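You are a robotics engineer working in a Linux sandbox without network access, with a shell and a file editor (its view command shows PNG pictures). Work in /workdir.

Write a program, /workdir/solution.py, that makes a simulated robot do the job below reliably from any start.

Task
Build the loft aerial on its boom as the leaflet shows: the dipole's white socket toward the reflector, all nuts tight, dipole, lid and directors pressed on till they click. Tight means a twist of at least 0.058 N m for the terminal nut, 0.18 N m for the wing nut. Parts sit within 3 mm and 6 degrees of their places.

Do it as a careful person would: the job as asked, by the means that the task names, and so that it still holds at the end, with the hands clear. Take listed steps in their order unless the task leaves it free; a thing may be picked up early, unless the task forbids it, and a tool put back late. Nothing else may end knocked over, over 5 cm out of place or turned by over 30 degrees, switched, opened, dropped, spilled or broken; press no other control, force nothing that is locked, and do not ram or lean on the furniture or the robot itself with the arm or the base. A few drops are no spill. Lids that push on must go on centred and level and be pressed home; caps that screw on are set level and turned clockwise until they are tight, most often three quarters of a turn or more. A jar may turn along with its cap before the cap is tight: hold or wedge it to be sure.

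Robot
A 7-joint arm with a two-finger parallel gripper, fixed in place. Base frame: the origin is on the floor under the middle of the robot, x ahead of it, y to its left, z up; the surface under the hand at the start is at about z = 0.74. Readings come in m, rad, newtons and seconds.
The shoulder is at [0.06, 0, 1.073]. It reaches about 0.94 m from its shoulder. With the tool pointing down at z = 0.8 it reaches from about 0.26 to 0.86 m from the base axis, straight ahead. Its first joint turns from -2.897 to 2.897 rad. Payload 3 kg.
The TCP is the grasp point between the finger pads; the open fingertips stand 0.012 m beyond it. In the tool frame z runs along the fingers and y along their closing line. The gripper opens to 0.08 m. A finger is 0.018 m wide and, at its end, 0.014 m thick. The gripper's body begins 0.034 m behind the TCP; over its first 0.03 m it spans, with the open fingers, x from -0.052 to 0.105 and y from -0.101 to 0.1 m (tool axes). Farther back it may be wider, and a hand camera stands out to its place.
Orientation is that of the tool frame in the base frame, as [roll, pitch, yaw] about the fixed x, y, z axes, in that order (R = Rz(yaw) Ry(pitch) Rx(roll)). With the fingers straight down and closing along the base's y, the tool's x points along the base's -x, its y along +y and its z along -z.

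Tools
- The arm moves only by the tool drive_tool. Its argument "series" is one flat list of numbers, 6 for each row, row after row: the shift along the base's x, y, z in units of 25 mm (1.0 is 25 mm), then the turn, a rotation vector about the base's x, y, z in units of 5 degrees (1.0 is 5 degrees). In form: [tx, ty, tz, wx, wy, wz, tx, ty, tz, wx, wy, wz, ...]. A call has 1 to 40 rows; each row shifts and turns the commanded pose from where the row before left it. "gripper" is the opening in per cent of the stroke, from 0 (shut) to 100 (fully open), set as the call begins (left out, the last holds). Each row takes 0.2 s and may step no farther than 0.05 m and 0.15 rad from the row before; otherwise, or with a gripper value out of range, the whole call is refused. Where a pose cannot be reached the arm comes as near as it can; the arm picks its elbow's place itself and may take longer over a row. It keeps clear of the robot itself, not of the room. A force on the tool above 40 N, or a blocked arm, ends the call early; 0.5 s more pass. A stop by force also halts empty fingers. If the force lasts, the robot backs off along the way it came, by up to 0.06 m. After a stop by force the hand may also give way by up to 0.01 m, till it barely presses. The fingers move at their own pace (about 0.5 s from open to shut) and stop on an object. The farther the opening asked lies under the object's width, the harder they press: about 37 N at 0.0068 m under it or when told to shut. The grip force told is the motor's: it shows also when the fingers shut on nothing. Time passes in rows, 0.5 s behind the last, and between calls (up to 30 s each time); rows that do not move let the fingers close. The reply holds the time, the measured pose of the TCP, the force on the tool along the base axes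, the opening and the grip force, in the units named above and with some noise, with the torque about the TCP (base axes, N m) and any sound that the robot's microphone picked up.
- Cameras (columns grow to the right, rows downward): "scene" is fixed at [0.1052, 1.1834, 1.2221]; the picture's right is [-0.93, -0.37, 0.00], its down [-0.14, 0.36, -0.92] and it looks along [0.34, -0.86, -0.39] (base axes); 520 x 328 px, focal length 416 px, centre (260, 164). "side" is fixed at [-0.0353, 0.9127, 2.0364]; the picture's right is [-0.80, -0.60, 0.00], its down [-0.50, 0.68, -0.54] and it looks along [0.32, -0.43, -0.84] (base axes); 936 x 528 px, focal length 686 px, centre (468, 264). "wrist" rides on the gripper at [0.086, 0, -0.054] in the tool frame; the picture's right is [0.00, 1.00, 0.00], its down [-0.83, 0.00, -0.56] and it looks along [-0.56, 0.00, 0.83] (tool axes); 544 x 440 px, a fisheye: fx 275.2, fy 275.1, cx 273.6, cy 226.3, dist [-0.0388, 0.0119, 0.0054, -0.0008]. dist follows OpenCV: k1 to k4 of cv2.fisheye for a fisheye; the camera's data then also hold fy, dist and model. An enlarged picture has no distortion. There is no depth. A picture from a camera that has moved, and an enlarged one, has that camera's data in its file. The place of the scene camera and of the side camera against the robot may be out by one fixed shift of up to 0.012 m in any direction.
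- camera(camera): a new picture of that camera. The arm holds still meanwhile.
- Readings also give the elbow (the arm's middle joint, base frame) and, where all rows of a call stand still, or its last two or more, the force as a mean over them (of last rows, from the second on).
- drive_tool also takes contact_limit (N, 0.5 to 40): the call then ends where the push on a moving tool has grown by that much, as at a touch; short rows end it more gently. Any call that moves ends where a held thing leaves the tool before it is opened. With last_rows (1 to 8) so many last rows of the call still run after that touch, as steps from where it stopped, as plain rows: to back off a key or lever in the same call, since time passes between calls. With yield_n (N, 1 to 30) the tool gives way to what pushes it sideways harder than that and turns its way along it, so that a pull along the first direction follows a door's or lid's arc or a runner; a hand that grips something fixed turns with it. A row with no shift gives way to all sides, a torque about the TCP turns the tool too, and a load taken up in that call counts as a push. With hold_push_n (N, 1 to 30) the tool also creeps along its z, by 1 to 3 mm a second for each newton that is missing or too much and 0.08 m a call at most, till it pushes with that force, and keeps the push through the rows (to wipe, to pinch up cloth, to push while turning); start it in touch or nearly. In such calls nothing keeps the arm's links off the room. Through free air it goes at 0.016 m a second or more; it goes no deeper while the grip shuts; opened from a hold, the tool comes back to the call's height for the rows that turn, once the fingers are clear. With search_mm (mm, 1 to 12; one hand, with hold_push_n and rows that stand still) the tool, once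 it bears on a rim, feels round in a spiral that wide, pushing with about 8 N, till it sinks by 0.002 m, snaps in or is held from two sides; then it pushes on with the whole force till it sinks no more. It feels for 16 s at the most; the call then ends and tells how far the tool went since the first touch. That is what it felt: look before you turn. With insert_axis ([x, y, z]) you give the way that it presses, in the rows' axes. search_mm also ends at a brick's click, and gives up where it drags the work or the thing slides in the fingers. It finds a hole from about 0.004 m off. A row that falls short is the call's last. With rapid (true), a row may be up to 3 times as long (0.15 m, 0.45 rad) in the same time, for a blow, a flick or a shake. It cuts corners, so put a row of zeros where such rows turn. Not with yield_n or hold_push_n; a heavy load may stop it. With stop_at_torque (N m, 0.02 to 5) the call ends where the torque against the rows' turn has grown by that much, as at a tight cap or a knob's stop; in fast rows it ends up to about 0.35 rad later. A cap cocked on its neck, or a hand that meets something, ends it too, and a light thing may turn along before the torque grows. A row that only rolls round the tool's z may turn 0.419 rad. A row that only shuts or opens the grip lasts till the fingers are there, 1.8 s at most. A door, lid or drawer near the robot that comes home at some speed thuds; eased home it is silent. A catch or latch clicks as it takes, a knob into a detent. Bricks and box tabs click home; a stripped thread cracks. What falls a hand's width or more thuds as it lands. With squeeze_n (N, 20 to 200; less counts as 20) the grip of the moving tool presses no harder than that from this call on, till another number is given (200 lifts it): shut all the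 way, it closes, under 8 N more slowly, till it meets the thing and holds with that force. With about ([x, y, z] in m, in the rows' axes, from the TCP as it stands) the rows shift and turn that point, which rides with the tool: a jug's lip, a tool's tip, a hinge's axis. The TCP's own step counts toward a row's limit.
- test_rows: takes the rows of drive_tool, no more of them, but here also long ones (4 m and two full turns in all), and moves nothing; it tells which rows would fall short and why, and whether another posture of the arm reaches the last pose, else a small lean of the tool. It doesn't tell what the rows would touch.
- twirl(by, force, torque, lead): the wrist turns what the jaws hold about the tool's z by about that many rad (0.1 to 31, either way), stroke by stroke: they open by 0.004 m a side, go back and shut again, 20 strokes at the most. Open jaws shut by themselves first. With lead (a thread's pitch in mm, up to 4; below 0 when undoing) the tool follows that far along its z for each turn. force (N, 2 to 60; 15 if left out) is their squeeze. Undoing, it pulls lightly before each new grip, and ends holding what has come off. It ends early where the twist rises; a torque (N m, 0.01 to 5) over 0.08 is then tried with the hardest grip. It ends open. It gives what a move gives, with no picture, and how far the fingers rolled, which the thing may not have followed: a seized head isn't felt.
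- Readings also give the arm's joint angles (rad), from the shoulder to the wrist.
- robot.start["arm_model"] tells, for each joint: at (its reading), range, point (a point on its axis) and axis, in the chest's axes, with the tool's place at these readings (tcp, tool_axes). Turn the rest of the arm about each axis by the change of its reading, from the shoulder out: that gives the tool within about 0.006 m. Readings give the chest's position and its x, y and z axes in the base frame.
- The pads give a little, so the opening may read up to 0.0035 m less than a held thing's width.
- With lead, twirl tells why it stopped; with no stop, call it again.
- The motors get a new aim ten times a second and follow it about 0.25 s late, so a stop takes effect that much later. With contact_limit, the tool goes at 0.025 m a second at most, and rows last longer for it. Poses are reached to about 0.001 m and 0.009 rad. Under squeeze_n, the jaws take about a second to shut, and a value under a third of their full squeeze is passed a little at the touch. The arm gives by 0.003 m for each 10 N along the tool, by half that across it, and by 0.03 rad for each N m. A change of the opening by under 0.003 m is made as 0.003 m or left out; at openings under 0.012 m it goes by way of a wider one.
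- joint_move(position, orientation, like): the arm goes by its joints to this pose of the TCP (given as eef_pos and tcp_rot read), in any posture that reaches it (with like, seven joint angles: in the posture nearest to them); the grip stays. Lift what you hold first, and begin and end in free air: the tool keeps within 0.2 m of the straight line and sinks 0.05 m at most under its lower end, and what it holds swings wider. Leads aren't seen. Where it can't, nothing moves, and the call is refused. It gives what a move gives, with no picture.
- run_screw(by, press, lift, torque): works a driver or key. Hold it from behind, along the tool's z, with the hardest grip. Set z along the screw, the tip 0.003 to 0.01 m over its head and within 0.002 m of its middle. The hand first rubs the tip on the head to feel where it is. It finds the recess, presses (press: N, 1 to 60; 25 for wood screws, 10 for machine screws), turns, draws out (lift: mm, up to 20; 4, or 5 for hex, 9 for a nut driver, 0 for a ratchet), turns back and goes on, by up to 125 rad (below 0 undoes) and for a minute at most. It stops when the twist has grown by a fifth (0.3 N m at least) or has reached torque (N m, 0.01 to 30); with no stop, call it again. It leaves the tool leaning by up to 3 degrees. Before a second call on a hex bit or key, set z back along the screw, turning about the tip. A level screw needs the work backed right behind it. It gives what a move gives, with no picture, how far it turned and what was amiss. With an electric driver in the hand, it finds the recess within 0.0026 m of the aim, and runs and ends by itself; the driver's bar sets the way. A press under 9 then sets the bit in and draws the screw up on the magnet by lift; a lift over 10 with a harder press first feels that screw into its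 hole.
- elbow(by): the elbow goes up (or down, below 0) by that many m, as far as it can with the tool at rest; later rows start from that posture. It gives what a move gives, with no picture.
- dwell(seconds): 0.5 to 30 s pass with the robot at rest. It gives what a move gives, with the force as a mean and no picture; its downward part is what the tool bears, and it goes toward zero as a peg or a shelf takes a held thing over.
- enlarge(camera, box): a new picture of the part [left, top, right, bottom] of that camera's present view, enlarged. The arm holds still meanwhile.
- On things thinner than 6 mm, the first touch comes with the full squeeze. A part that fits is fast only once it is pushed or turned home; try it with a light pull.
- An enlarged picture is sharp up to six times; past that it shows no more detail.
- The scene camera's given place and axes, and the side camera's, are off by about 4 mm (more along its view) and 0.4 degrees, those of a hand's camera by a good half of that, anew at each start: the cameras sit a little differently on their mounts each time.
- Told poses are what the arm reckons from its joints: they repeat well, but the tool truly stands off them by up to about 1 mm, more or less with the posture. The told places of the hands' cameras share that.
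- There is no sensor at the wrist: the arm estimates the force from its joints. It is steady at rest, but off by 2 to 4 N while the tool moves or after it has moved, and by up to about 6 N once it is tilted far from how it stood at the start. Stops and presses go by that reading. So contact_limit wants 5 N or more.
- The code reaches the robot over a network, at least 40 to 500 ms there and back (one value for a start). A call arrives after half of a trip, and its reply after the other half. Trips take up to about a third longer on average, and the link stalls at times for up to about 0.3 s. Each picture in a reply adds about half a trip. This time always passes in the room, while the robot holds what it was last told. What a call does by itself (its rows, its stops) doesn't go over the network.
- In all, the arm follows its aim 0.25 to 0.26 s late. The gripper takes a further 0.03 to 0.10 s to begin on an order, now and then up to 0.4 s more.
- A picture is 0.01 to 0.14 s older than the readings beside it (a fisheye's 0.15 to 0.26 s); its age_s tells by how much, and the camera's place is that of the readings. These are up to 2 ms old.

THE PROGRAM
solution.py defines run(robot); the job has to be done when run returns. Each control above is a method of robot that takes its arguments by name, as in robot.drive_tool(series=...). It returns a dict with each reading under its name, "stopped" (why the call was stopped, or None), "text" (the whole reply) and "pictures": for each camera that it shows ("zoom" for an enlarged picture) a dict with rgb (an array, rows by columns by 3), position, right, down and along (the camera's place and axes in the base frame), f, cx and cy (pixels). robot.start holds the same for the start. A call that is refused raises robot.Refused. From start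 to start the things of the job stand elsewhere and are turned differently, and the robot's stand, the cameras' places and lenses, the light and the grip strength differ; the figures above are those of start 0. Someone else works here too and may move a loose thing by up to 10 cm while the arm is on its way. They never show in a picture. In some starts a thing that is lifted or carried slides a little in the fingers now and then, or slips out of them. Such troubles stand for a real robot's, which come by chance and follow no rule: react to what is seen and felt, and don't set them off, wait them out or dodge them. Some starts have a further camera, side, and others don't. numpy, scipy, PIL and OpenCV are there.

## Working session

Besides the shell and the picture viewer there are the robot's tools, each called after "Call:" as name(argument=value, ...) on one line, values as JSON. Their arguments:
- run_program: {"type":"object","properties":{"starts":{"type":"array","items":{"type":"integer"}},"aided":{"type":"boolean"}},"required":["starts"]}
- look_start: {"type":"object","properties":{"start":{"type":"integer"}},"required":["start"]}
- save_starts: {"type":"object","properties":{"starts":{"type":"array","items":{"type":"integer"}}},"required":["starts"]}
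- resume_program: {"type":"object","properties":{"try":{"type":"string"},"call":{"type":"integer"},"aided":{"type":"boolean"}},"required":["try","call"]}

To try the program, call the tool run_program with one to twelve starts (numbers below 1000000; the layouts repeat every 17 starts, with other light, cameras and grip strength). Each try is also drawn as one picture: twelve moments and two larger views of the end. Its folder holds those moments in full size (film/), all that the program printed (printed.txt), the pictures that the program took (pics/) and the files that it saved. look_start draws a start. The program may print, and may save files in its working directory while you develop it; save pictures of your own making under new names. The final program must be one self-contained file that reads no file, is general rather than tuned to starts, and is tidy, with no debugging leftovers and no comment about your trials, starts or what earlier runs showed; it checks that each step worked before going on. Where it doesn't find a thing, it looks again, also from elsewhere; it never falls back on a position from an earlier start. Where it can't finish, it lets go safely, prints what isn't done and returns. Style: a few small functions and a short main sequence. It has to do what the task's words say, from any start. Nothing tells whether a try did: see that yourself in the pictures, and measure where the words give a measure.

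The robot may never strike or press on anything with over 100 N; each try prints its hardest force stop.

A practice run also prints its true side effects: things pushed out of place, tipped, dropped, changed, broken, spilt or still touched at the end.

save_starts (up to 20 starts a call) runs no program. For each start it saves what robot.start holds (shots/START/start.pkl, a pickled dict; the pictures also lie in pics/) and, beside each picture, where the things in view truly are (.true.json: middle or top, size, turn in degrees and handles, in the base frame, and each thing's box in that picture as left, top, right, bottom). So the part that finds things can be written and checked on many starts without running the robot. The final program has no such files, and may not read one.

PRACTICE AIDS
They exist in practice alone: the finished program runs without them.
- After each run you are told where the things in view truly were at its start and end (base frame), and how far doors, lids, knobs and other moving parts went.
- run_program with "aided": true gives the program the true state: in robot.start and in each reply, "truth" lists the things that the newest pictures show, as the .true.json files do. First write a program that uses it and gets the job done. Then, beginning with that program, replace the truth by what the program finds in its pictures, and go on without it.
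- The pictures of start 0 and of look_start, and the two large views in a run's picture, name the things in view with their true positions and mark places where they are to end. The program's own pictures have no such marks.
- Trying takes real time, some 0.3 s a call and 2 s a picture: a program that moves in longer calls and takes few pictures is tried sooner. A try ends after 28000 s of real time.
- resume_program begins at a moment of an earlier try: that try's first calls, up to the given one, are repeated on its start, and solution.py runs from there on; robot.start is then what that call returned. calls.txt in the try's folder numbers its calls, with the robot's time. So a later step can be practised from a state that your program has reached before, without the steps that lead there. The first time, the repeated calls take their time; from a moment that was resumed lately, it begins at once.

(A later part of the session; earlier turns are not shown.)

```bash
cd /workdir && cat src/e_bench.py src/f_find.py
```

```text
# ---------------------------------------------------------------- keeping clear of things

WALL_X, WALL_Y, TABLE_FRONT = 0.845, 0.50, -0.22
TRAVEL_HEIGHTS = (0.04, 0.08, 0.13, 0.18, 0.24, 0.31, 0.38, 0.46)


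class Part:
    """A part's pose is None while it is not known, and its grasp is None unless it is in the hand."""

    def __init__(self, kind):
        self.kind, self.shape, self.pose, self.grasp, self.mounted = kind, kind.shape, None, None, False
        self.failed_holds, self.source, self.last_spot = [], None, None

    middle = property(lambda self: apply(self.pose, self.kind.middle))

    def lose(self, spot):
        self.pose, self.grasp, self.last_spot = None, None, spot


class Bench:
    """What is known to stand where, in the base frame. Part n is meant for step n."""

    def __init__(self, boom):
        self.boom, self.leaflet, self.parts = boom, None, [Part(kind) for kind, _ in STEPS]

    @property
    def table(self):
        """The boom's frame, let down onto the table."""
        return self.boom @ shift(z=-BOOM_HEIGHT)

    def seat(self, part):
        return self.boom @ STEPS[self.parts.index(part)][1]

    def loose(self):
        return [part for part in self.parts if part.pose is not None and not part.mounted]

    def missing(self):
        return [part for part in self.parts if part.pose is None]

    def things(self, without=None):
        known = [(BOOM, self.boom), (LEAFLET, self.leaflet)]
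        known += [(part.shape, part.pose) for part in self.parts if part is not without]
        return [(shape, pose) for shape, pose in known if pose is not None]

    def room(self, without=None):
        return Room(self.table, self.things(without), 0.1 if self.missing() else 0.008)

    def room_ahead(self, part):
        """The room as it will be when the part's step comes."""
        earlier = self.parts[:self.parts.index(part)]
        later = [(other.shape, other.pose) for other in self.parts[len(earlier) + 1:] if other.pose is not None]
        return Room(self.table, self.things()[:2] + later + [(other.shape, self.seat(other)) for other in earlier])


class Room:
    """Tells how much room the hand, its load and the forearm have among some things."""

    def __init__(self, table, things, headroom=0.008):
        self.table, self.to_table, self.headroom = table, inv(table), headroom
        self.cloud = np.vstack([apply(pose, shape.cloud) for shape, pose in things]).astype(np.float32)
        self.tree = cKDTree(self.cloud)

    def over_table(self, shape, T):
        return apply(self.to_table @ T, shape.corners)[:, 2].min()

    def around(self, shape, T, most=0.02):
        to_walls = ((WALL_X, WALL_Y) - apply(self.to_table @ T, shape.corners)[:, :2]).min()
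        return min(to_walls, shape.clearance((self.cloud - np.float32(T[:3, 3])) @ np.float32(T[:3, :3]), most))

    def forearm_clear(self, kinematics, postures):
        tools, _, joints = kinematics.forward(postures)
        wrist, elbow = joints[:, 5], joints[:, 3]
        spots = np.stack([tools[:, :3] @ (0, 0, -0.21, 1), wrist, 0.7 * wrist + 0.3 * elbow, elbow], 1)
        x, y, z = apply(self.to_table, spots).transpose(2, 0, 1)
        return (np.minimum.reduce([WALL_X - x, WALL_Y - y, z, self.tree.query(spots)[0]]) > 0.08).all(1)

    def passable(self, bodies, poses, margin):
        """Whether the bodies, each a shape with its pose in the tool, keep a margin at all the tool's poses."""
        return all(self.around(shape, T @ held, margin) >= margin for T in poses for shape, held in bodies)


def raised(T, z):
    return shift(z=max(0.0, z - T[2, 3])) @ T


def travel(arm, room, goal, posture, load=()):
    """Takes the hand to a pose in free air, by the lowest way that is clear."""
    kinematics, bodies = arm.kinematics, [(hand_shape(round(arm.opening / MM)), np.eye(4)), *load]
    for height in TRAVEL_HEIGHTS:
        first, last = raised(arm.aim, room.table[2, 3] + height), raised(goal, room.table[2, 3] + height)
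        ends, reached = kinematics.solve(np.array([first, last]), [arm.joints, posture], 12)
        postures = np.linspace(*ends, 2 + int(np.abs((ends[1] - ends[0]) * (3, 3, 2, 2, 1, 1, 1)).max() / 0.1))
        middle = list(kinematics.forward(postures)[0])
        lowest = min(room.over_table(shape, T @ held) for T in middle for shape, held in bodies)
        if lowest > room.headroom and room.passable(bodies, middle, 0.012) and room.forearm_clear(kinematics, postures).all():
            break
    if not arm.move(*thinned([arm.aim] + middle + [goal])[1:-1]):
        raise Trouble("the hand was stopped on its way")
    if np.abs(arm.joints - ends[1]).max() > 0.2:
        log('SWING', arm.joints - ends[1])
        arm.swing(middle[-1], ends[1])
    if arm.reading["stopped"] or not arm.move(goal):
        raise Trouble("the hand was stopped on its way")


def thinned(poses):
    """Leaves out the poses that lie close to the one before."""
    kept = poses[:2]
    for T, following in zip(poses[2:-2], poses[3:-1]):
        distance, angle = gap(kept[-1], following)
        if distance > 0.045 or angle > 8:
            kept.append(T)
    return kept + poses[-2:]


def viewpoint(arm, room, target, distance, side, blockers):
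    """A reachable, clear pose from which the camera sees the target, as nearly from that side as
    may be, with its posture."""
    lens = arm.mount @ turn(X, 10) @ shift(z=distance)
    poses = np.array([T @ shift(*-lens[:3, 3]) for yaw in range(0, 360, 20) for lean in (-55, -45, -34, -24, -10, 10)
                      for T in [pointing_down(target, yaw, lean)]])
    postures, reached = arm.kinematics.postures(poses)
    eyes = (poses @ arm.mount)[:, :3, 3]
    off_side = np.arccos(np.clip((eyes - target) @ side / distance / np.linalg.norm(side), -1, 1))
    cost = 3 * off_side + 0.3 * np.abs(postures - arm.joints).sum(1) + arm.kinematics.strain(postures)
    for shape, T in blockers:
        if np.linalg.norm(apply(T, shape.corners) - target, axis=1).min() < 0.3:
            cost += [3 * shape.hides(apply(inv(T), [target]), apply(inv(T), eye), 0.012)[0] for eye in eyes]
    reached &= room.forearm_clear(arm.kinematics, postures)
    for i in np.flatnonzero(reached)[np.argsort(cost[reached])]:
        if room.passable([(hand_shape(80), np.eye(4))], [poses[i], shift(z=0.05) @ poses[i]], 0.02):
            return poses[i], postures[i]
    raise Trouble("the camera cannot get a sight of the place")


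# ---------------------------------------------------------------- finding things

def spot_boom(view, height):
    """The best place in a wide view for a bright bar of the boom's length: (score, pose)."""
    grey = np.log(view.smooth.min(2) + 10)
    cells = np.arange(-0.6, 0.6, 0.003)
    along = np.r_[[-0.5] * 10, [1.0] * 171, [-0.5] * 10].astype(np.float32) / 171
    best = (0.0, None)
    for yaw in np.arange(0, 180, 1.0):
        frame = shift(*view.camera[:2, 3], height) @ turn(Z, yaw)
        level = view.top_view(grey, frame, cells)
        sides = np.maximum(np.roll(level, 6, 0), np.roll(level, -6, 0))
        ridge = np.clip((level - sides) / 0.5, 0, 1) * (np.minimum(np.roll(level, 8, 0), np.roll(level, -8, 0)) > 0)
        score = cv2.sepFilter2D(ridge, -1, along, np.ones(3, np.float32) / 3, borderType=cv2.BORDER_CONSTANT)
        row, column = np.unravel_index(score.argmax(), score.shape)
        if score[row, column] > best[0]:
            best = score[row, column], frame @ shift(cells[column], cells[row])
    return best


def find_boom(arm):
    """Looks over the table from high up, first where the fixed camera is aimed. The stud's end of
    the boom is the one on the robot's left."""
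    scene = camera_pose(arm.robot.start["pictures"]["scene"])
    aimed_at = scene[:3, 3] + scene[:3, 2] * (TABLE_Z - scene[2, 3]) / scene[2, 2]
    for offset in (15, 40, -5, 65, 25, 5):
        bearing = heading(aimed_at) + offset
        goal = pointing_down(apply(turn(Z, bearing), (0.6, 0, 1.22)), bearing, -15)
        arm.swing(goal, arm.kinematics.postures(goal[None])[0][0])
        view = arm.picture((70, 30, 474, 300))
        score, middle = spot_boom(view, TABLE_Z + BOOM_HEIGHT)
        if score > 0.85:
            boom = middle @ turn(Z, 180 * (np.cross(middle[:3, 3], middle[:3, 0])[2] > 0)) @ shift(-0.198)
            values, _ = fit(lambda at: [(view, BOOM, on_table(boom, at), view.fingers())], (0.01, 0.01, 1e-5, 0.02), (8, 4, 2, 1))
            return on_table(boom, values)
    raise Trouble("the boom was not found")


def on_table(T, values):
    """The pose shifted along the base's axes and turned about the upright through it."""
    return shift(*(T[:3, 3] + values[:3])) @ turn(Z, np.degrees(values[3])) @ shift(*-T[:3, 3]) @ T


def calibrate(arm, bench):
    """Finds the boom's pose and the camera's true place on the hand, from pictures of the fingers
    and of the boom with the hand rolled three ways."""
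    views = []
    for x, rolls in ((0.05, (1.2, -0.9, -3.0)), (0.35, (-3.0, -0.9, 1.2))):
        spot = apply(bench.boom, (x, -0.02, 0.22))
        posture = arm.kinematics.postures(pointing_down(spot, heading(spot))[None])[0][0]
        for posture[6] in rolls:
            arm.swing(arm.kinematics.forward(posture[None])[0][0], posture)
            views.append(arm.look(apply(bench.boom, [(x - 0.11, 0, 0), (x + 0.11, 0, 0)]), 0.02))
    fingers = [arm.look(apply(arm.tool, (0, 0.047 * s, 0)), 0.02) for s in SIDES]

    def scene(values):
        for view in views + fingers:
            view.camera = view.told @ nudge(values[4:])
        boom = on_table(bench.boom, values)
        return ([(view, BOOM, boom, view.fingers()) for view in views]
                + [(view, FINGER, T, []) for view in fingers for _, T in view.fingers()])

    spread = (0.01, 0.01, 0.00015, 0.02) + (0.004,) * 3 + (0.005,) * 3
    values, _ = fit(lambda values: scene(values)[:len(views)], spread, (5, 3, 1.5, 0.7))
    values, share = fit(scene, spread, (1.5, 0.7, 0.3, 0.15, 0.1), values)
    bench.boom, arm.correction = on_table(bench.boom, values), nudge(values[4:])
    arm.table_colour = np.median([view.middle_colour for view in views], axis=0)
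    return share


class Sighting:
    """A place where a kind of part explains a picture's colours: over an area (m2) in all, and so
    well (up to 1) for the share of it that is in sight. Its edges are the share that was found."""

    def __init__(self, kind, pose, area, quality, in_sight):
        self.kind, self.pose, self.area, self.quality, self.in_sight = kind, pose, area, quality, in_sight
        self.edges = 0.0

    sure = property(lambda self: self.in_sight > 0.5 and self.edges > 0.5 and self.quality + self.edges > 1.15)


def stencil(kind, T, eye, frame, cells):
    """The part as the eye sees it against the frame's plane, in three layers: the faces of its own
    colour, its tubes, and a rim round it where its colour should not be."""
    labels, eye, T = np.zeros((len(cells),) * 2, np.uint8), apply(inv(frame), eye), inv(frame) @ T
    solids = [(apply(T, solid), LOOKS_LIKE.get(c, c)) for solid, c in zip(kind.shape.solids, kind.shape.colours)]
    for points, colour in sorted(solids, key=lambda solid: solid[0][:, 2].max() - (solid[1] == "mirror")):
        cast = eye[:2] + (points[:, :2] - eye[:2]) * eye[2] / np.maximum(eye[2] - points[:, 2:], 0.01)
        fill(labels, (cast - cells[0]) / (cells[1] - cells[0]), {kind.colour: 1, "tube": 2}.get(colour, 3))
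    rim = cv2.dilate(labels, np.ones((7, 7))).astype(bool) & (labels == 0)
    return np.dstack([labels == 1, labels == 2, rim]).astype(np.float32)


def search(view, open_sight, table, kind, rest, spot, reach):
    """The best turn and place, within a reach of a spot, for a kind of part in one of its rests."""
    cell = np.clip(kind.radius / 45, 0.5 * MM, 5 * MM)
    own, grey = view.colour(kind.colour), view.colour("light")
    evidence = np.dstack([2 * own - 1, 1.3 * grey - 0.3, -own, np.ones_like(own)]) * open_sight[..., None]
    frame = shift(*spot[:2], table[2, 3] + 0.01)
    slant = np.linalg.norm((view.eye - spot)[:2]) / (view.eye - spot)[2]
    size = int((kind.radius + slant * (kind.shape.high - kind.shape.low)[2]) / cell) + 4
    slack = int(reach / cell) + 1
    laid = view.top_view(evidence, frame, cell * np.arange(-size - slack, size + slack + 1))
    colours, sight = np.ascontiguousarray(laid[..., :3]), laid[..., 3]

    def attempt(yaw):
        T = shift(*spot[:2], table[2, 3]) @ turn(Z, yaw) @ rest
        layers = stencil(kind, T, view.eye, frame, cell * np.arange(-size, size + 1))
        scores = cv2.matchTemplate(colours, layers, cv2.TM_CCORR)
        row, column = np.unravel_index(scores.argmax(), scores.shape)
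        body = layers[..., 0] + 0.6 * layers[..., 1]
        seen = (body * sight[row:row + len(body), column:column + len(body)]).sum()
        return Sighting(kind, shift(cell * (column - slack), cell * (row - slack)) @ T, scores.max() * cell ** 2,
                        scores.max() / (seen + 1), seen / (body.sum() + 1))

    tries = {yaw: attempt(yaw) for yaw in range(0, 360 // (len(kind.twins) if abs(rest[2, 2]) > 0.99 else 1), 10)}
    best = sorted(tries, key=lambda yaw: -tries[yaw].area)[:2]
    return max([tries[best[0]]] + [attempt(yaw + step) for yaw in best for step in (-5, -2.5, 2.5, 5)],
               key=lambda sighting: sighting.area)


def about_middle(kind, T, values):
    """The pose shifted and turned about the part's middle, along and about the base's axes."""
    middle = apply(T, kind.middle)
    return shift(*middle) @ nudge(values) @ shift(*-middle) @ T


def refine(view, kind, T, blockers, reach=3.0):
    """Fits a part that rests on the table to the view's edges, within a reach (mm)."""
    tilt = 0.05 if kind is WING_NUT else 1e-4
    values, share = fit(lambda at: [(view, kind.shape, about_middle(kind, T, at), view.hand() + blockers)],
                        (reach * MM, reach * MM, 0.05 * MM, tilt, tilt, 0.1), np.geomspace(reach / 2, 0.35, 4))
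    return about_middle(kind, T, values), share


def identify(view, bench, others, kinds, spot, reach):
    """The likeliest sighting of one of these kinds near a spot."""
    open_sight = view.uncovered(others + view.hand())
    sightings = [search(view, open_sight, bench.table, kind, rest, spot, reach + 0.4 * kind.radius)
                 for kind in kinds for rest in kind.rests]
    most = max(sighting.area * (sighting.in_sight > 0.5) for sighting in sightings)
    for sighting in sightings:
        if sighting.area > 0.7 * most and sighting.quality > 0.25:
            kind = sighting.kind
            sighting.pose, sighting.edges = refine(view, kind, sighting.pose, others, max(3.0, 40 * kind.radius))
    return max(sightings, key=lambda sighting: (sighting.sure, sighting.area * sighting.edges))


def spot_leaflet(view, bench):
    """The leaflet's pose as a wide view shows it, or None."""
    spot, open_sight = apply(bench.table, (0.2, 0.29, 0)), view.uncovered(bench.things() + view.hand())
    for reach in (0.14, 0.06, 0.03, 0.02):
        found = search(view, open_sight, bench.table, SHEET, SHEET.rests[0], spot, reach)
        spot = apply(found.pose, SHEET.middle) * (1, 1, 0) + spot * Z
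    pose, share = refine(view, SHEET, found.pose, bench.things(), 10.0)
    log('leaflet', found.quality, found.in_sight, share, check(SHEET, pose))
    return pose if found.quality > 0.6 and found.in_sight > 0.6 and share > 0.6 else None


def on_bench(bench, kind, points):
    """Whether the middle of such a part may be at the points. The large ones may reach over to
    the next table, which holds other things."""
    x, y, _ = apply(inv(bench.table), points).T
    return (x > (-0.5 if kind.radius > 0.1 else -0.35)) & (x < WALL_X - 0.01) & (y > TABLE_FRONT) & (y < WALL_Y - 0.01)


def patches(view, bench, kind):
    """The middles of the unexplained patches of a kind's colour, the largest first."""
    cell, frame = 0.002, bench.table @ shift(0.2, 0.0, 0.01)
    cells = np.arange(-0.7, 0.7, cell)
    laid = view.top_view(view.colour(kind.colour) * view.uncovered(bench.things() + view.hand()), frame, cells)
    _, _, stats, middles = cv2.connectedComponentsWithStats(np.uint8(cv2.GaussianBlur(laid, (0, 0), 1.0) > 0.5))
    areas = stats[1:, cv2.CC_STAT_AREA] * cell ** 2
    spots = apply(frame, np.c_[middles[1:] * cell + cells[0], np.zeros(len(areas))])
    likely = (areas > 0.0035 * kind.radius) & on_bench(bench, kind, spots)
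    return spots[likely][np.argsort(-areas[likely])]


def in_view(view, part, blockers):
    """The share of a part that a view should show."""
    points = apply(part.pose, part.shape.cloud)
    shown = view.shows(view.project(points))
    for shape, T in view.hand() + blockers:
        shown[shown] = ~shape.hides(apply(inv(T), points[shown]), apply(inv(T), view.eye))
    return shown.mean()


def notice(view, bench):
    """Forgets the loose parts that the view shows to be gone, and finds in it those that are missing."""
    for part in bench.loose():
        others = bench.things(part)
        if in_view(view, part, others) > 0.7:
            pose, share = refine(view, part.kind, part.pose, others)
            if share <= 0.5: log('FORGET', part.kind.name, share, check(part.kind, part.pose))
            part.pose = pose
            if share <= 0.5:
                part.lose(part.middle)
    for kinds in LOOK_ALIKES:
        tried = []
        while len(tried) < 10 and (missing := {part.kind: part for part in bench.missing() if part.kind in kinds}):
            spots = [spot for spot in patches(view, bench, kinds[-1]) if all(np.linalg.norm(spot - t) > 0.01 for t in tried)]
            if not spots:
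                break
            tried.append(spots[0])
            found = identify(view, bench, bench.things(), kinds, spots[0], 0.008)
            log('   try', found.kind.name, found.sure, found.quality, found.in_sight, found.edges, apply(inv(bench.table), spots[0])[:2])
            if found.sure and found.kind in missing and on_bench(bench, found.kind, apply(found.pose, found.kind.middle)):
                missing[found.kind].pose = found.pose
                log('found', found.kind.name, found.quality, found.in_sight, found.edges, check(found.kind, found.pose))
```

```bash
cd /workdir && cat src/g_plan.py src/h_handle.py
```

```text
# ---------------------------------------------------------------- choosing grasps and places

STANDOFF, TIP_GAP, MARGINS = 0.035, 0.7 * MM, (7 * MM, 2.5 * MM)
FREE_X, FREE_Y = (-0.285, 0.76), (-0.195, 0.26)
ELBOW_ROOM = Shape([("air", post(0, 0, (0, 1), 130))], 2.0)
CARRY_LEANS, TURN_LEANS = (0, -18, 16, -30, 32, -40, -50), (-52, -48, -25, 0, 30, 34)


class Station:
    """A pose of the tool at the work with the arm's posture, and the ways from there into free air
    for the hand with its load and for the empty hand."""

    def __init__(self, tool, posture, laden, empty):
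        self.tool, self.posture, self.laden, self.empty = tool, posture, laden, empty

    def follow(self, values):
        """Shifts and turns the station along with its part."""
        change = on_table(self.tool, values) @ inv(self.tool)
        self.tool, self.laden, self.empty = change @ self.tool, change @ self.laden, change @ self.empty


class Grasp:
    """The tool's pose in a part's frame, and the opening to come and go with. A grasp may meet its
    hold askew by a twist; the part then turns somewhat as the fingers close."""

    def __init__(self, hold, tool, cost, margin, twist=0):
        self.hold, self.tool, self.cost, self.margin, self.twist = hold, tool, cost, margin, twist
        self.opening = min(0.08, hold.span(twist) + 0.004 + 1.2 * margin)
        self.hand = hand_shape(round(self.opening / MM))

    def fits(self, part, closing_hand):
        points = apply(inv(self.tool), part.shape.cloud)
        return all(hand.clearance(points, MM) > 0 for hand in (self.hand, closing_hand))


def upright(T, degrees=20):
    return T[2, 2] > np.cos(np.radians(degrees))


def set_on(room, shape, T):
    return shift(z=-room.over_table(shape, T)) @ T


def grasps_at(room, part, pose, leans, margin, holds=None, askew=False):
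    """The ways of putting the hand to the part's holds that clear the table and the part itself:
    square to them, or askew in directions taken from the boom's."""
    grasps = []
    for hold, side in itertools.product(holds or part.kind.holds, SIDES):
        across = side * pose[:3, :3] @ hold.axis
        twists = wrap(heading(room.table[:3, 0]) - heading(across) + np.arange(0, 360, 15)) if askew else [0]
        for twist, lean in itertools.product(twists, leans):
            if abs(across[2]) > 0.3 or abs(twist) > 48 or hold.span(twist) > 0.074:
                continue
            hand = hand_shape(round(hold.span(twist) / MM) + 2)
            tool = pointing_down(apply(pose, hold.point), heading(across) - 90 + twist, lean)
            rise = max(0.0, TIP_GAP - room.over_table(hand, tool))
            off_middle = np.linalg.norm((hold.point - part.kind.middle)[:2])
            cost = abs(lean) / 40 + abs(twist) / 10 + off_middle / 0.04 + rise / 0.01 + 3 * part.failed_holds.count(hold)
            grasp = Grasp(hold, inv(pose) @ shift(z=rise) @ tool, cost, margin, twist)
            if rise <= hold.slack and grasp.fits(part, hand):
                grasps.append(grasp)
    return grasps


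def way_out(room, tool, hand, margin, sideways=False, load=None, beside=None):
    """The shortest clear way between a pose at the work and one with open air above, or None. A
    part, given as its shape with its pose, may go along as a load or stay beside the hand."""
    checks = [(room, [(hand, np.eye(4))], margin)]
    if beside:
        checks.append((Room(room.table, [beside]), [(hand, np.eye(4))], 0.0))
    if not all(among.passable(bodies, [tool], least) for among, bodies, least in checks):
        return None
    if load:
        checks.append((room, [(load[0], inv(tool) @ load[1])], 0.5 * MM))
    bearings = np.r_[heading(tool[:3, 1]) + (90, 270), heading(room.table[:3, 0]) + np.arange(0, 360, 45)]
    steps = [np.zeros(3), -0.025 * tool[:3, 2]][::1 if load else -1]
    steps += [length * turn(Z, angle)[:3, 0] for length in (0.03, 0.06, 0.1, 0.15) * sideways for angle in bearings]
    lift = 3 * MM * Z * bool(load)
    for step in steps:
        way = [shift(*offset) @ tool for offset in (lift, step + lift, step + (STANDOFF - step[2]) * Z)]
        poses = between(way[0], way[1], 0.005) + between(way[1], way[2], 0.005) + between(way[2], shift(z=0.13) @ way[2], 0.012)
        if all(among.passable(bodies, poses[::-1], least) for among, bodies, least in checks):
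            return way
    return None


def reachable(kinematics, room, tools, costs=0.0):
    """Index and posture for those of the tool's poses that the arm can take, the easiest first."""
    if len(tools):
        postures, reached = kinematics.postures(np.array(tools))
        reached &= room.forearm_clear(kinematics, postures)
        costs = np.where(reached, kinematics.strain(postures) + costs, np.inf)
        yield from ((i, postures[i]) for i in np.argsort(costs) if costs[i] < np.inf)


def pickups(kinematics, room, part, pose, grasps, sideways=True):
    """Those of the grasps that can be made and left with the part, best first, each with its station."""
    for i, posture in reachable(kinematics, room, [pose @ g.tool for g in grasps], [g.cost for g in grasps]):
        grasp, tool = grasps[i], pose @ grasps[i].tool
        empty = way_out(room, tool, grasp.hand, grasp.margin, sideways, beside=(part.shape, pose))
        if laden := empty and way_out(room, tool, grasp.hand, grasp.margin, sideways, load=(part.shape, pose)):
            yield grasp, Station(tool, posture, laden, empty)


def plan_mount(kinematics, bench, room, part, pose, margin):
    """A firm grasp for an upright part with its station at the table, and its pose on the seat with
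    the arm's posture there; or None."""
    firm = [hold for hold in part.kind.holds if hold.firm]
    for grasp, source in pickups(kinematics, room, part, pose, grasps_at(room, part, pose, [0], margin, firm) * bool(upright(pose))):
        seats = bench.seat(part) @ part.kind.twins
        for i, posture in sorted(reachable(kinematics, room, seats @ grasp.tool), key=lambda found: abs(found[1][6] + 1.3)):
            if way_out(room, seats[i] @ grasp.tool, hand_shape(round(grasp.hold.width / MM) + 3), 0.3 * MM):
                return grasp, source, seats[i], posture
    return None


def turns_to(room, part, pose, rest, margin):
    """Grasps by which a part can be turned nearly into another of its rests, each with its pose as
    it is set down and as it then settles."""
    found, up = {}, pose[:3, :3] @ rest[2, :3]
    for grasp in grasps_at(room, part, pose, TURN_LEANS, margin):
        axis = (pose @ grasp.tool)[:3, 1]
        angle = np.degrees(np.arctan2(np.cross(up, Z) @ axis, up[2]))
        for tilt in (4, 8, 12) if abs(axis @ up) < 0.3 else ():
            tipped, settled = (set_on(room, part.shape, about_middle(part.kind, pose, np.r_[0, 0, 0, axis * np.radians(by)]))
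                               for by in (angle - np.sign(angle) * tilt, angle))
            tool = tipped @ grasp.tool
            fingertips = apply(room.to_table @ tool, box((-0.009, 0.009), (0,), (0.012,)))[:, 2].min()
            rise = max(0.0, TIP_GAP - fingertips)
            new = Grasp(grasp.hold, inv(tipped) @ shift(z=rise) @ tool, grasp.cost + tilt / 8, margin)
            if rise <= new.hold.slack and room.over_table(new.hand, tipped @ new.tool) > TIP_GAP - 1e-5 and new.fits(part, new.hand):
                found[new] = tipped, settled
                break
    return found


def places(rooms, part, pose, near):
    """Moves of a pose to free places on the table, by a shift and a turn about the upright, each
    with its cost. Roomy places away from tall things and near to a point come first."""
    cell, table, middle = 0.005, rooms[0].table, apply(pose, part.kind.middle)
    local = apply(inv(table), np.vstack([room.cloud for room in rooms]))
    xs, ys = (np.arange(low, high, cell) for low, high in (FREE_X, FREE_Y))

    def distances(points):
        free = np.uint8(np.histogram2d(*points[:, :2].T, bins=(xs, ys))[0] == 0)
        grid = cell * cv2.distanceTransform(free, cv2.DIST_L2, 3).T
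        return lambda spots: cv2.remap(grid, np.float32((spots[..., :2] - (xs[0], ys[0])) / cell), None, cv2.INTER_NEAREST)

    from_things, from_tall_things = distances(local), distances(local[(local[:, 2] > 0.045) & (local[:, 2] < 0.15)])
    spots = np.stack(np.meshgrid(xs[::4], ys[::4], [0.0]), -1).reshape(-1, 3)
    points = apply(table, spots)
    spot_costs = (np.maximum(0, 0.12 - from_tall_things(spots[None])[0]) / 0.025 + np.linalg.norm(points - near, axis=1) / 0.25
                  + np.maximum(0, np.abs(np.linalg.norm(points[:, :2], axis=1) - 0.56) - 0.15) / 0.04)
    footprint = (apply(pose, part.shape.cloud[::len(part.shape.cloud) // 60 + 1]) - middle) @ table[:3, :3]
    found = []
    for yaw in range(-180, 180, 20):
        gaps = from_things(spots[:, None] + apply(turn(Z, yaw), footprint)).min(1)
        costs = spot_costs + np.maximum(0, 0.05 - gaps) / 0.015 + abs(yaw) / 240
        found += [(cost, yaw, *point[:2]) for cost, point in zip(costs[gaps > 0.015], points[gaps > 0.015])]
    for cost, yaw, x, y in sorted(found):
        yield cost, shift(x, y) @ turn(Z, yaw) @ shift(*-middle[:2])


def plan_place(kinematics, rooms, part, grasp, tipped, settled, near, leads_on):
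    """A station for setting the held part down so that the work leads on from there, and the
    part's pose there; or None."""
    moves, tried = places(rooms, part, settled, near), []
    for batch in filter(None, (list(itertools.islice(moves, 300)) for _ in range(10))):
        tools = [move @ tipped @ grasp.tool for _, move in batch]
        for i, posture in reachable(kinematics, rooms[0], tools, [cost for cost, _ in batch]):
            pose = batch[i][1] @ settled
            if len(tried) > 30 or any(distance < 0.045 and angle < 30 for distance, angle in (gap(pose, T) for T in tried)):
                continue
            held = part.shape, batch[i][1] @ tipped
            if laden := way_out(rooms[0], tools[i], grasp.hand, MARGINS[0] + 3 * MM, load=held):
                empty = way_out(rooms[0], tools[i], grasp.hand, MARGINS[0], beside=held)
                if empty and leads_on(pose):
                    return Station(tools[i], posture, laden, empty), pose
                tried.append(pose)
    return None


def plan_shift(kinematics, rooms, part, turns, leads_on):
    """A grasp with its stations for taking the part to a place from which the work leads on, and
    the part's pose there; or None. Turns maps each grasp to two poses, as turns_to does."""
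    for grasp, source in itertools.islice(pickups(kinematics, rooms[0], part, part.pose, list(turns)), 4):
        if found := plan_place(kinematics, rooms, part, grasp, *turns[grasp], source.laden[-1][:3, 3], leads_on):
            return grasp, source, *found
    return None


def plan_preparation(kinematics, bench, part, away_from=None):
    """The next move toward the part's standing upright where it can be taken for mounting."""
    room, ahead, pose, rests = bench.room(part), bench.room_ahead(part), part.pose, part.kind.rests
    rooms = [room, ahead] + ([Room(room.table, [(ELBOW_ROOM, shift(*away_from.middle))])] if away_from else [])

    def mountable(T):
        return plan_mount(kinematics, bench, ahead, part, T, MARGINS[0] + 2 * MM)

    def raisable(T):
        return any(pickups(kinematics, ahead, part, T, list(turns_to(ahead, part, T, rests[0], MARGINS[0] + 2 * MM)), False))

    def options():
        for margin in MARGINS * (not upright(pose)):
            yield turns_to(room, part, pose, rests[0], margin), mountable
        for rest, margin in itertools.product(rests[1:] * bool(pose[2, 2] < -0.5), MARGINS):
            yield turns_to(room, part, pose, rest, margin), raisable
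        for askew, margin in itertools.product((False, True), MARGINS):
            grasps = grasps_at(room, part, pose, CARRY_LEANS, margin, askew=askew)
            yield dict.fromkeys(grasps, (pose, pose)), mountable if upright(pose) else lambda T: T[2, 2] < -0.5 or raisable(T)

    return next(filter(None, (plan_shift(kinematics, rooms, part, *option) for option in options())), None)


def plan_progress(kinematics, bench, part):
    """The part with the plan of its preparation or, if it is hemmed in, a neighbour with a plan for moving it away."""
    for other in sorted(bench.loose(), key=lambda other: (other is not part, np.linalg.norm(other.middle - part.middle))):
        if np.linalg.norm(other.middle - part.middle) < other.kind.radius + part.kind.radius + 0.1:
            if plan := plan_preparation(kinematics, bench, other, None if other is part else part):
                return other, plan
    return part, None


def stays_in_reach(kinematics, bench, part):
    """Whether the part can still be lifted straight up when its step comes."""
    ahead = bench.room_ahead(part)
    return any(pickups(kinematics, ahead, part, part.pose, grasps_at(ahead, part, part.pose, CARRY_LEANS, MARGINS[0]), False))


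# ---------------------------------------------------------------- looking for parts

def look_at(arm, bench, spot, reach, distance, side=Z, part=None):
    """A picture of a spot's surroundings, taken from a side given in the boom's axes."""
    room = bench.room()
    travel(arm, room, *viewpoint(arm, room, spot, distance, bench.table[:3, :3] @ side, bench.things(part)))
    return arm.look(spot, reach)


def find_leaflet(arm, bench):
    for side in ((0, -0.5, 1), (-0.4, -0.4, 1), (0.4, -0.4, 1), (0, -0.2, 1)):
        view = look_at(arm, bench, apply(bench.table, (0.2, 0.2, 0.08)), 0.33, 0.55, side)
        if (pose := spot_leaflet(view, bench)) is not None:
            return pose
    raise Trouble("the leaflet was not found")


def survey(arm, bench, wanted, near=None):
    """Looks for the wanted parts: round a spot, then over the whole table from above, then from the sides."""
    slants = ((0, -0.6, 1), (0.5, 0.3, 1), (-0.5, 0.3, 1))
    looks = [(near, 0.17, 0.33, side) for side in (Z, *slants) if near is not None]
    looks += [(apply(bench.table, (x, y, 0)), 0.24, 0.45, Z)
              for x, y in ((0.55, -0.05), (0.55, 0.17), (0.2, 0.12), (0.2, -0.07), (-0.15, -0.05), (-0.17, 0.17))]
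    looks += [(apply(bench.table, (x, y, 0)), 0.17, 0.33, side)
              for side in slants for x in (-0.25, -0.02, 0.2, 0.42, 0.65) for y in (-0.08, 0.14)]
    for look in looks:
        if all(part.pose is not None for part in wanted):
            return
        view = look_at(arm, bench, *look)
        notice(view, bench)
        log('survey', len(VIEWS) - 1, 'missing', [part.kind.name for part in bench.missing()])


def locate(arm, bench, part):
    """Measures a loose part from close by, and looks for it if it is not where it was."""
    kind = part.kind
    for side in (Z, (0, -0.5, 1), (0.4, 0.3, 1), (-0.4, 0.3, 1)):
        if part.pose is None:
            survey(arm, bench, [part], part.last_spot)
        if part.pose is None:
            break
        view = look_at(arm, bench, part.middle, kind.radius + 0.03, 0.17 + kind.radius, side, part)
        alike = next(kinds for kinds in LOOK_ALIKES if kind in kinds)
        found = identify(view, bench, bench.things(part), alike, part.middle, 0.02)
        log('locate', len(VIEWS) - 1, kind.name, 'as', found.kind.name, found.sure, 'q', found.quality, 'sight', found.in_sight, 'edges', found.edges, 'moved', np.linalg.norm(apply(found.pose, found.kind.middle) - part.middle) * 1000, 'up', found.pose[2, 2], check(found.kind, found.pose))
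        if found.sure and found.kind is kind:
            part.pose = found.pose
            return
        part.lose(part.middle)
        notice(view, bench)
    raise Trouble(f"the {kind.name} was not found")


def corners(part, pose):
    return apply(pose, box(*zip(part.shape.low, part.shape.high)))


# ---------------------------------------------------------------- taking and putting down

def holding(arm, grasp):
    return max(0.3 * MM, grasp.hold.width - 4.5 * MM) < arm.opening < grasp.hold.span(grasp.twist) + 2 * MM


def take(arm, bench, part, grasp, source):
    """Looks at the part once more from just above, grips it and lifts it."""
    arm.grip(grasp.opening)
    travel(arm, bench.room(), source.empty[-1], source.posture)
    pose, share = refine(arm.look(corners(part, part.pose), 0.006), part.kind, part.pose, bench.things(part))
    log('standoff', len(VIEWS) - 1, share, (pose - part.pose)[:3, 3] * 1000, gap(pose, part.pose)[1], check(part.kind, pose))
    if share < 0.4:
        raise Trouble(f"the {part.kind.name} is not where it was")
    source.follow(np.r_[(pose @ grasp.tool - source.tool)[:2, 3], 0, rotvec(pose @ inv(part.pose))[2]])
    part.pose = pose
    part.failed_holds.append(grasp.hold)
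    if arm.move(*source.empty[-2::-1], contact_limit=8):
        arm.settle(source.tool, contact_limit=8)
    if gap(arm.tool, source.tool)[0] > 2.5 * MM:
        arm.move(*source.empty[1:], contact_limit=12)
        raise Trouble(f"the fingers were stopped short of the {part.kind.name}")
    grasp.tool = inv(pose) @ arm.tool
    arm.grip(0, squeeze_n=60)
    log('gripped', arm.opening * 1000, grasp.hold.width * 1000, (arm.tool - source.tool)[:3, 3] * 1000)
    if not holding(arm, grasp):
        let_go(arm, part, grasp, source, pose)
        raise Trouble(f"the grip on the {part.kind.name} missed")
    part.grasp, part.source = grasp, source
    if not arm.move(*source.laden, step=0.01, contact_limit=12) or not holding(arm, grasp):
        raise Trouble(f"the {part.kind.name} did not come up with the hand")
    part.failed_holds.pop()


def let_go(arm, part, grasp, station, pose):
    arm.grip(grasp.opening)
    part.pose, part.grasp = pose, None
    back = inv(station.tool) @ arm.tool
    arm.move(*(T @ back for T in station.empty[1:]), contact_limit=12)


def carry(arm, bench, part, goal, posture):
    travel(arm, bench.room(part), goal, posture, [(part.shape, inv(part.grasp.tool))])
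    if not holding(arm, part.grasp):
        raise Trouble(f"the {part.kind.name} has left the fingers")


def lower(arm, station):
    """Lowers what the hand holds to a station at the table, and tells how far short of it it stopped."""
    if arm.move(*station.laden[-2::-1], contact_limit=8):
        arm.move(station.tool, step=0.002, contact_limit=6)
    log('down', (arm.tool - station.tool)[:3, 3] * 1000)
    return gap(arm.tool, station.tool)[0]


def prepare(arm, bench, part):
    """Makes one move toward the part's standing upright where it can be taken for mounting."""
    moved, plan = plan_progress(arm.kinematics, bench, part)
    if moved is not part:
        locate(arm, bench, moved)
        plan = plan_preparation(arm.kinematics, bench, moved, part)
    if not plan:
        raise Trouble(f"the hand cannot get at the {part.kind.name}")
    grasp, source, target, settled = plan
    log('PREP', moved.kind.name, 'hold', moved.kind.holds.index(grasp.hold), 'twist', grasp.twist, 'margin', grasp.margin, 'lean', np.degrees(np.arcsin(-source.tool[2, 0])), np.degrees(np.arcsin(-target.tool[2, 0])), 'to', apply(inv(bench.table), settled[:3, 3])[:2])
    take(arm, bench, moved, grasp, source)
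    carry(arm, bench, moved, target.laden[-1], target.posture)
    if lower(arm, target) > 0.012:
        raise Trouble(f"something is in the way of the {moved.kind.name}")
    let_go(arm, moved, grasp, target, settled)


def recover(arm, bench):
    """Gets the hand free and empty after trouble. A part that it still holds goes back to where it was taken."""
    part, spot = next((part for part in bench.parts if part.grasp), None), arm.tool[:3, 3]
    if part and arm.opening > 0.3 * MM:
        arm.move(raised(arm.aim, min(arm.aim[2, 3] + 0.04, bench.boom[2, 3] + 0.08)), contact_limit=15)
        travel(arm, bench.room(part), part.source.laden[-1], part.source.posture, [(part.shape, inv(part.grasp.tool))])
        lower(arm, part.source)
        let_go(arm, part, part.grasp, part.source, part.pose)
    elif part:
        arm.grip(part.grasp.opening)
        part.lose(np.r_[spot[:2], bench.table[2, 3]])
    arm.move(shift(z=0.04) @ arm.aim, contact_limit=15)
```

```bash
cd /workdir && cat src/i_mount.py src/j_main.py
```

```text
# ---------------------------------------------------------------- mounting

def in_hand(view, part, blockers):
    """The tool's pose in the frame of the part that it holds, as a view shows it."""
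    def pose(values):
        return view.tool @ nudge(values) @ inv(part.grasp.tool)

    spread = (1.0 * MM, 0.4 * MM, 0.8 * MM, 0.008, 0.01, 0.012)
    values, share = fit(lambda at: [(view, part.shape, pose(at), view.hand() + blockers)], spread, (1.5, 0.8, 0.4, 0.2))
    log('in hand', len(VIEWS) - 1, part.kind.name, share, values[:3] * 1000, np.degrees(values[3:]), check(part.kind, pose(values)))
    return inv(pose(values)) @ view.tool, share


def seat_offset(view, bench, part):
    """How far sideways the boom and what is on it appear from where they are reckoned to be."""
    fixed = [(BOOM, bench.boom)] + [(other.shape, other.pose) for other in bench.parts if other.mounted]
    front = view.hand() + [(part.shape, view.tool @ inv(part.grasp.tool))]

    def scene(values):
        things = [(shape, shift(*values) @ T) for shape, T in fixed]
        return [(view, *thing, front + [other for other in things if other is not thing]) for thing in things]

    values, share = fit(scene, (1.0 * MM, 1.0 * MM, 0.8 * MM), (1.5, 0.8, 0.4, 0.2))
    log('seat', share, values @ view.tool[:3, :3] * 1000)
    return shift(*values[:2])


def line_up(arm, bench, part, seat, posture):
    """Carries the part to above its seat, measures both there and lines them up. Returns the seat's pose."""
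    room = bench.room(part)
    clear = next(z for z in np.arange(0.01, 0.08, 0.002) if room.around(part.shape, shift(z=z) @ seat) > 0.006)
    carry(arm, bench, part, shift(z=clear) @ seat @ part.grasp.tool, posture)
    stretch = [seat[:3, 3] + 0.055 * s * bench.boom[:3, 0] for s in SIDES]
    body = np.clip(corners(part, arm.tool @ inv(part.grasp.tool)), seat[:3, 3] - 0.06, seat[:3, 3] + 0.09)
    view = arm.look(np.vstack([stretch, body]), 0.004)
    held, share = in_hand(view, part, bench.things(part))
    if share < 0.4 or gap(held, part.grasp.tool)[1] > 5:
        raise Trouble(f"the {part.kind.name} has shifted in the fingers")
    part.grasp.tool = held
    seat = seat_offset(view, bench, part) @ seat
    for z in sorted({clear - 0.003, min(clear - 0.003, 0.015)}, reverse=True):
        if not arm.settle(shift(z=z) @ seat @ held, inv(held)[:3, 3], contact_limit=8):
            break
    return seat


def height(arm, part, seat):
    log('   where', (inv(seat) @ arm.tool @ inv(part.grasp.tool))[:3, 3] * 1000)
    return (arm.tool @ inv(part.grasp.tool) - seat)[2, 3]


def feel_in(arm, push):
    arm.drive([], rest=5, hold_push_n=push, search_mm=3)


def lower_home(arm, part, seat):
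    """Lets a part down over its studs."""
    for _ in range(5):
        arm.move(shift(z=-height(arm, part, seat) - 3 * MM) @ arm.aim, step=0.003, contact_limit=6)
        if height(arm, part, seat) < 3.5 * MM:
            return
        feel_in(arm, 10)
    raise Trouble(f"the {part.kind.name} does not go over its stud")


def press_on(arm, part, seat):
    """Presses a part on till it clicks."""
    snaps = arm.snaps
    for push in (25, 30, 30):
        feel_in(arm, push)
        if height(arm, part, seat) < 4 * MM and arm.snaps > snaps:
            return
    raise Trouble(f"the {part.kind.name} did not click")


def set_on_thread(arm, part, seat):
    feel_in(arm, 6)
    if not 2.5 * MM < height(arm, part, seat) < 8.5 * MM:
        raise Trouble(f"the {part.kind.name} missed its stud")


def rolled(T, degrees, step):
    return [T @ turn(Z, angle) for angle in np.linspace(0, degrees, int(abs(degrees) / step) + 2)[1:]]


def stroke(arm, end):
    """Rolls the hand on to an end pose. True if the nut stops it twice at the same place."""
    def left():
        return (heading(arm.aim[:3, 0]) - heading(end[:3, 0]) + 60) % 360 - 60

    stopped_at = np.inf
    while not arm.drive(rolled(end @ turn(Z, -left()), left(), 5.5), stop_at_torque=0.45):
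        log('   torque stop at', left())
        if stopped_at - left() < 12:
            return True
        stopped_at = left()
        arm.drive(rolled(arm.aim, -10, 5))
    return False


def screw_on_wing_nut(arm, part, seat):
    """Starts the nut in the grip, then turns it by its wings with half-open fingers, stroke by stroke."""
    set_on_thread(arm, part, seat)
    arm.drive(rolled(arm.aim, min(200, np.degrees(arm.kinematics.high[6] - 0.35 - arm.joints[6])), 12), hold_push_n=4)
    end = pointing_down(apply(seat, (0, 0, 0.019)), heading(-arm.tool[:3, 0]))
    arm.grip(0.02)
    part.grasp, part.pose, back = None, seat, 180
    for count in range(24):
        above = shift(z=0.022) @ end
        left = (heading(arm.aim[:3, 0]) - heading(end[:3, 0]) + 60) % 360 - 60
        arm.drive(between(arm.aim, above @ turn(Z, -left), 0.012) + rolled(above @ turn(Z, -left), left - back, 22))
        if not arm.move(end @ turn(Z, -back), step=0.01, contact_limit=8):
            back = 40 + (back - 100) % 180
        elif stroke(arm, end):
            log('   tight after', count + 1)
            return
        else:
            back = 220
    raise Trouble("the wing nut did not come tight")


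def screw_on_terminal_nut(arm, part, seat):
    """Twirls the nut down till the twist stops it twice at the same place."""
    set_on_thread(arm, part, seat)
    part.grasp, part.pose, turned = None, seat, 0.0
    for _ in range(8):
        reading = arm.call("twirl", by=20, force=20, torque=0.08, lead=0.65 * (turned < 42))
        roll = abs(float(re.search(r"fingers rolled: (\S+)", reading["text"])[1]))
        turned += roll
        if "twist" in (reading["stopped"] or "") and roll < 0.3:
            arm.call("twirl", by=0.5, force=20, torque=0.11)
            return
    raise Trouble("the terminal nut did not come tight")


FASTENERS = {REFLECTOR: lower_home, BOARD: lower_home, WING_NUT: screw_on_wing_nut, TERMINAL_NUT: screw_on_terminal_nut}


def release(arm, bench, part):
    """Opens the fingers as far as there is room, if they are still shut, and lifts the hand."""
    if part.grasp:
        width, room = round(part.grasp.hold.width / MM), bench.room(part)
        openings = [w for w in (width + 12, width + 8) if w <= 80 and room.around(hand_shape(w), arm.tool) > 1.5 * MM]
        arm.grip((openings + [width + 4])[0] * MM)
    part.grasp = None
    arm.move(shift(z=0.045) @ arm.aim, step=0.01, contact_limit=12)


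def seated(view, bench, part, seat):
    """Whether the view shows the part on its seat."""
    kind, blockers = part.kind, view.hand() + bench.things(part)
    spin = 1.0 if kind is WING_NUT else 0.02
    values, share = fit(lambda at: [(view, part.shape, about_middle(kind, seat, at), blockers)],
                        (1.5 * MM,) * 3 + (0.02, 0.02, spin), (1.5, 0.8, 0.4, 0.3))
    log('seated', len(VIEWS) - 1, kind.name, share, values[:3] * 1000, np.degrees(values[3:]), check(kind, seat))
    return share > 0.4 and np.linalg.norm(values[:3]) < 3.5 * MM


def mount(arm, bench, part, grasp, source, seat, posture):
    log('MOUNT', part.kind.name, 'hold', part.kind.holds.index(grasp.hold), 'margin', grasp.margin, 'q7', posture[6])
    take(arm, bench, part, grasp, source)
    seat = line_up(arm, bench, part, seat, posture)
    FASTENERS.get(part.kind, press_on)(arm, part, seat)
    release(arm, bench, part)
    seat = bench.seat(part)
    if part.kind is WING_NUT:
        seat = seat @ turn(Z, heading(arm.tool[:3, 0]) - heading(seat[:3, 0]) + 42)
    part.pose, part.mounted = seat, True
    seated(arm.look(corners(part, seat)), bench, part, seat)


# ---------------------------------------------------------------- the job

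def advance(arm, bench, part):
    """Mounts the part if it stands ready, else makes one move toward that."""
    locate(arm, bench, part)
    room = bench.room(part)
    for margin in MARGINS:
        if plan := plan_mount(arm.kinematics, bench, room, part, part.pose, margin):
            return mount(arm, bench, part, *plan)
    return prepare(arm, bench, part)


def rescue(arm, bench, part):
    """Moves a part out of the way of what is yet to be mounted."""
    locate(arm, bench, part)
    if not stays_in_reach(arm.kinematics, bench, part):
        prepare(arm, bench, part)


def attempt(action, arm, bench, part):
    try:
        action(arm, bench, part)
    except Trouble as trouble:
        print(f"Starting again: {trouble}.")
        log('TROUBLE', trouble)
        for _ in range(3):
            with contextlib.suppress(Trouble):
                return recover(arm, bench)


def do_step(arm, bench, part):
    for later in bench.parts[bench.parts.index(part) + 1:]:
        for _ in range(3):
            if later.pose is not None and not stays_in_reach(arm.kinematics, bench, later):
                attempt(rescue, arm, bench, later)
    for _ in range(12):
        attempt(advance, arm, bench, part)
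        if part.mounted:
            return
    raise Trouble(f"the {part.kind.name} could not be mounted")


def look_round(arm):
    """Finds the boom, the leaflet and the parts."""
    bench = Bench(find_boom(arm))
    calibrate(arm, bench)
    bench.leaflet = find_leaflet(arm, bench)
    survey(arm, bench, bench.parts)
    return bench


def run(robot):
    arm, done = Arm(robot), 0
    try:
        bench = look_round(arm)
        for part in bench.parts:
            do_step(arm, bench, part)
            done += 1
        print("The aerial is built.")
    except Trouble as trouble:
        print(f"Stopped: {trouble}. Not mounted: {', '.join(kind.name for kind, _ in STEPS[done:])}.")
    with contextlib.suppress(Trouble):
        arm.move(raised(arm.aim, TABLE_Z + 0.25), contact_limit=15)
        arm.grip(0.08)
```

```bash
cd /workdir && ls runs | tail -12; ls runs/027_start204; for s in 204 207; do echo == $s; tail -n 32 runs/027_start$s/log.txt | cut -c1-330 | grep -v "^  File\|^    " | tail -n 14; done
```

```text
021_start222
022_start222
023_start222
024_start222
025_start222
026_start222
027_start204
027_start206
027_start207
027_start208
027_start209
027_start210
calls.txt
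dump.pkl
film
film.png
log.txt
pics
printed.txt
solution.py
state_s0.pkl
state_s1.pkl
== 204
TypeError: catching classes that do not inherit from BaseException is not allowed

END calls 208
== 207
TypeError: catching classes that do not inherit from BaseException is not allowed

END calls 84
```

```bash
cd /workdir && grep -n "passed its limit" runs/027_start*/log.txt | cut -c1-520; echo; tail -n 3 runs/027_start204/calls.txt | cut -c1-400; tail -n 3 runs/027_start207/calls.txt | cut -c1-400
```

```text
runs/027_start204/log.txt:152:   > 219.5 drive_tool {'series': 4, 'gripper': 0.0, 'squeeze_n': 60} p [0.3083, 0.1445, 0.7552] F [-0.2, -0.3, -1.1] Tz 0.1 w 0.0067 26.0 stopped in row 1: the force on the tool passed its limit at 40 N (the readings are from after the stop); the commanded pose is now the measured one ['stops so far: 1, the hardest at 40 N', 'stopped in row 1: the force on the tool passed its limit at 40 N (the readings are from after the stop); the commanded pose is now the measured one']
runs/027_start208/log.txt:144:   > 172.7 drive_tool {'series': 2, 'contact_limit': 8} p [0.1936, 0.5604, 0.7561] F [0.9, -1.3, -0.3] Tz 0.43 w 0.0467 0.0 stopped in row 2: the force on the tool passed its limit at 40 N (the readings are from after the stop); the commanded pose is now the measured one ['stops so far: 1, the hardest at 40 N', 'stopped in row 2: the force on the tool passed its limit at 40 N (the readings are from after the stop); the commanded pose is now the measured one']

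206 425.9 s drive_tool
207 434.8 s drive_tool
208 436.6 s drive_tool
82 150.3 s enlarge
83 152.6 s drive_tool
84 160.3 s drive_tool
```

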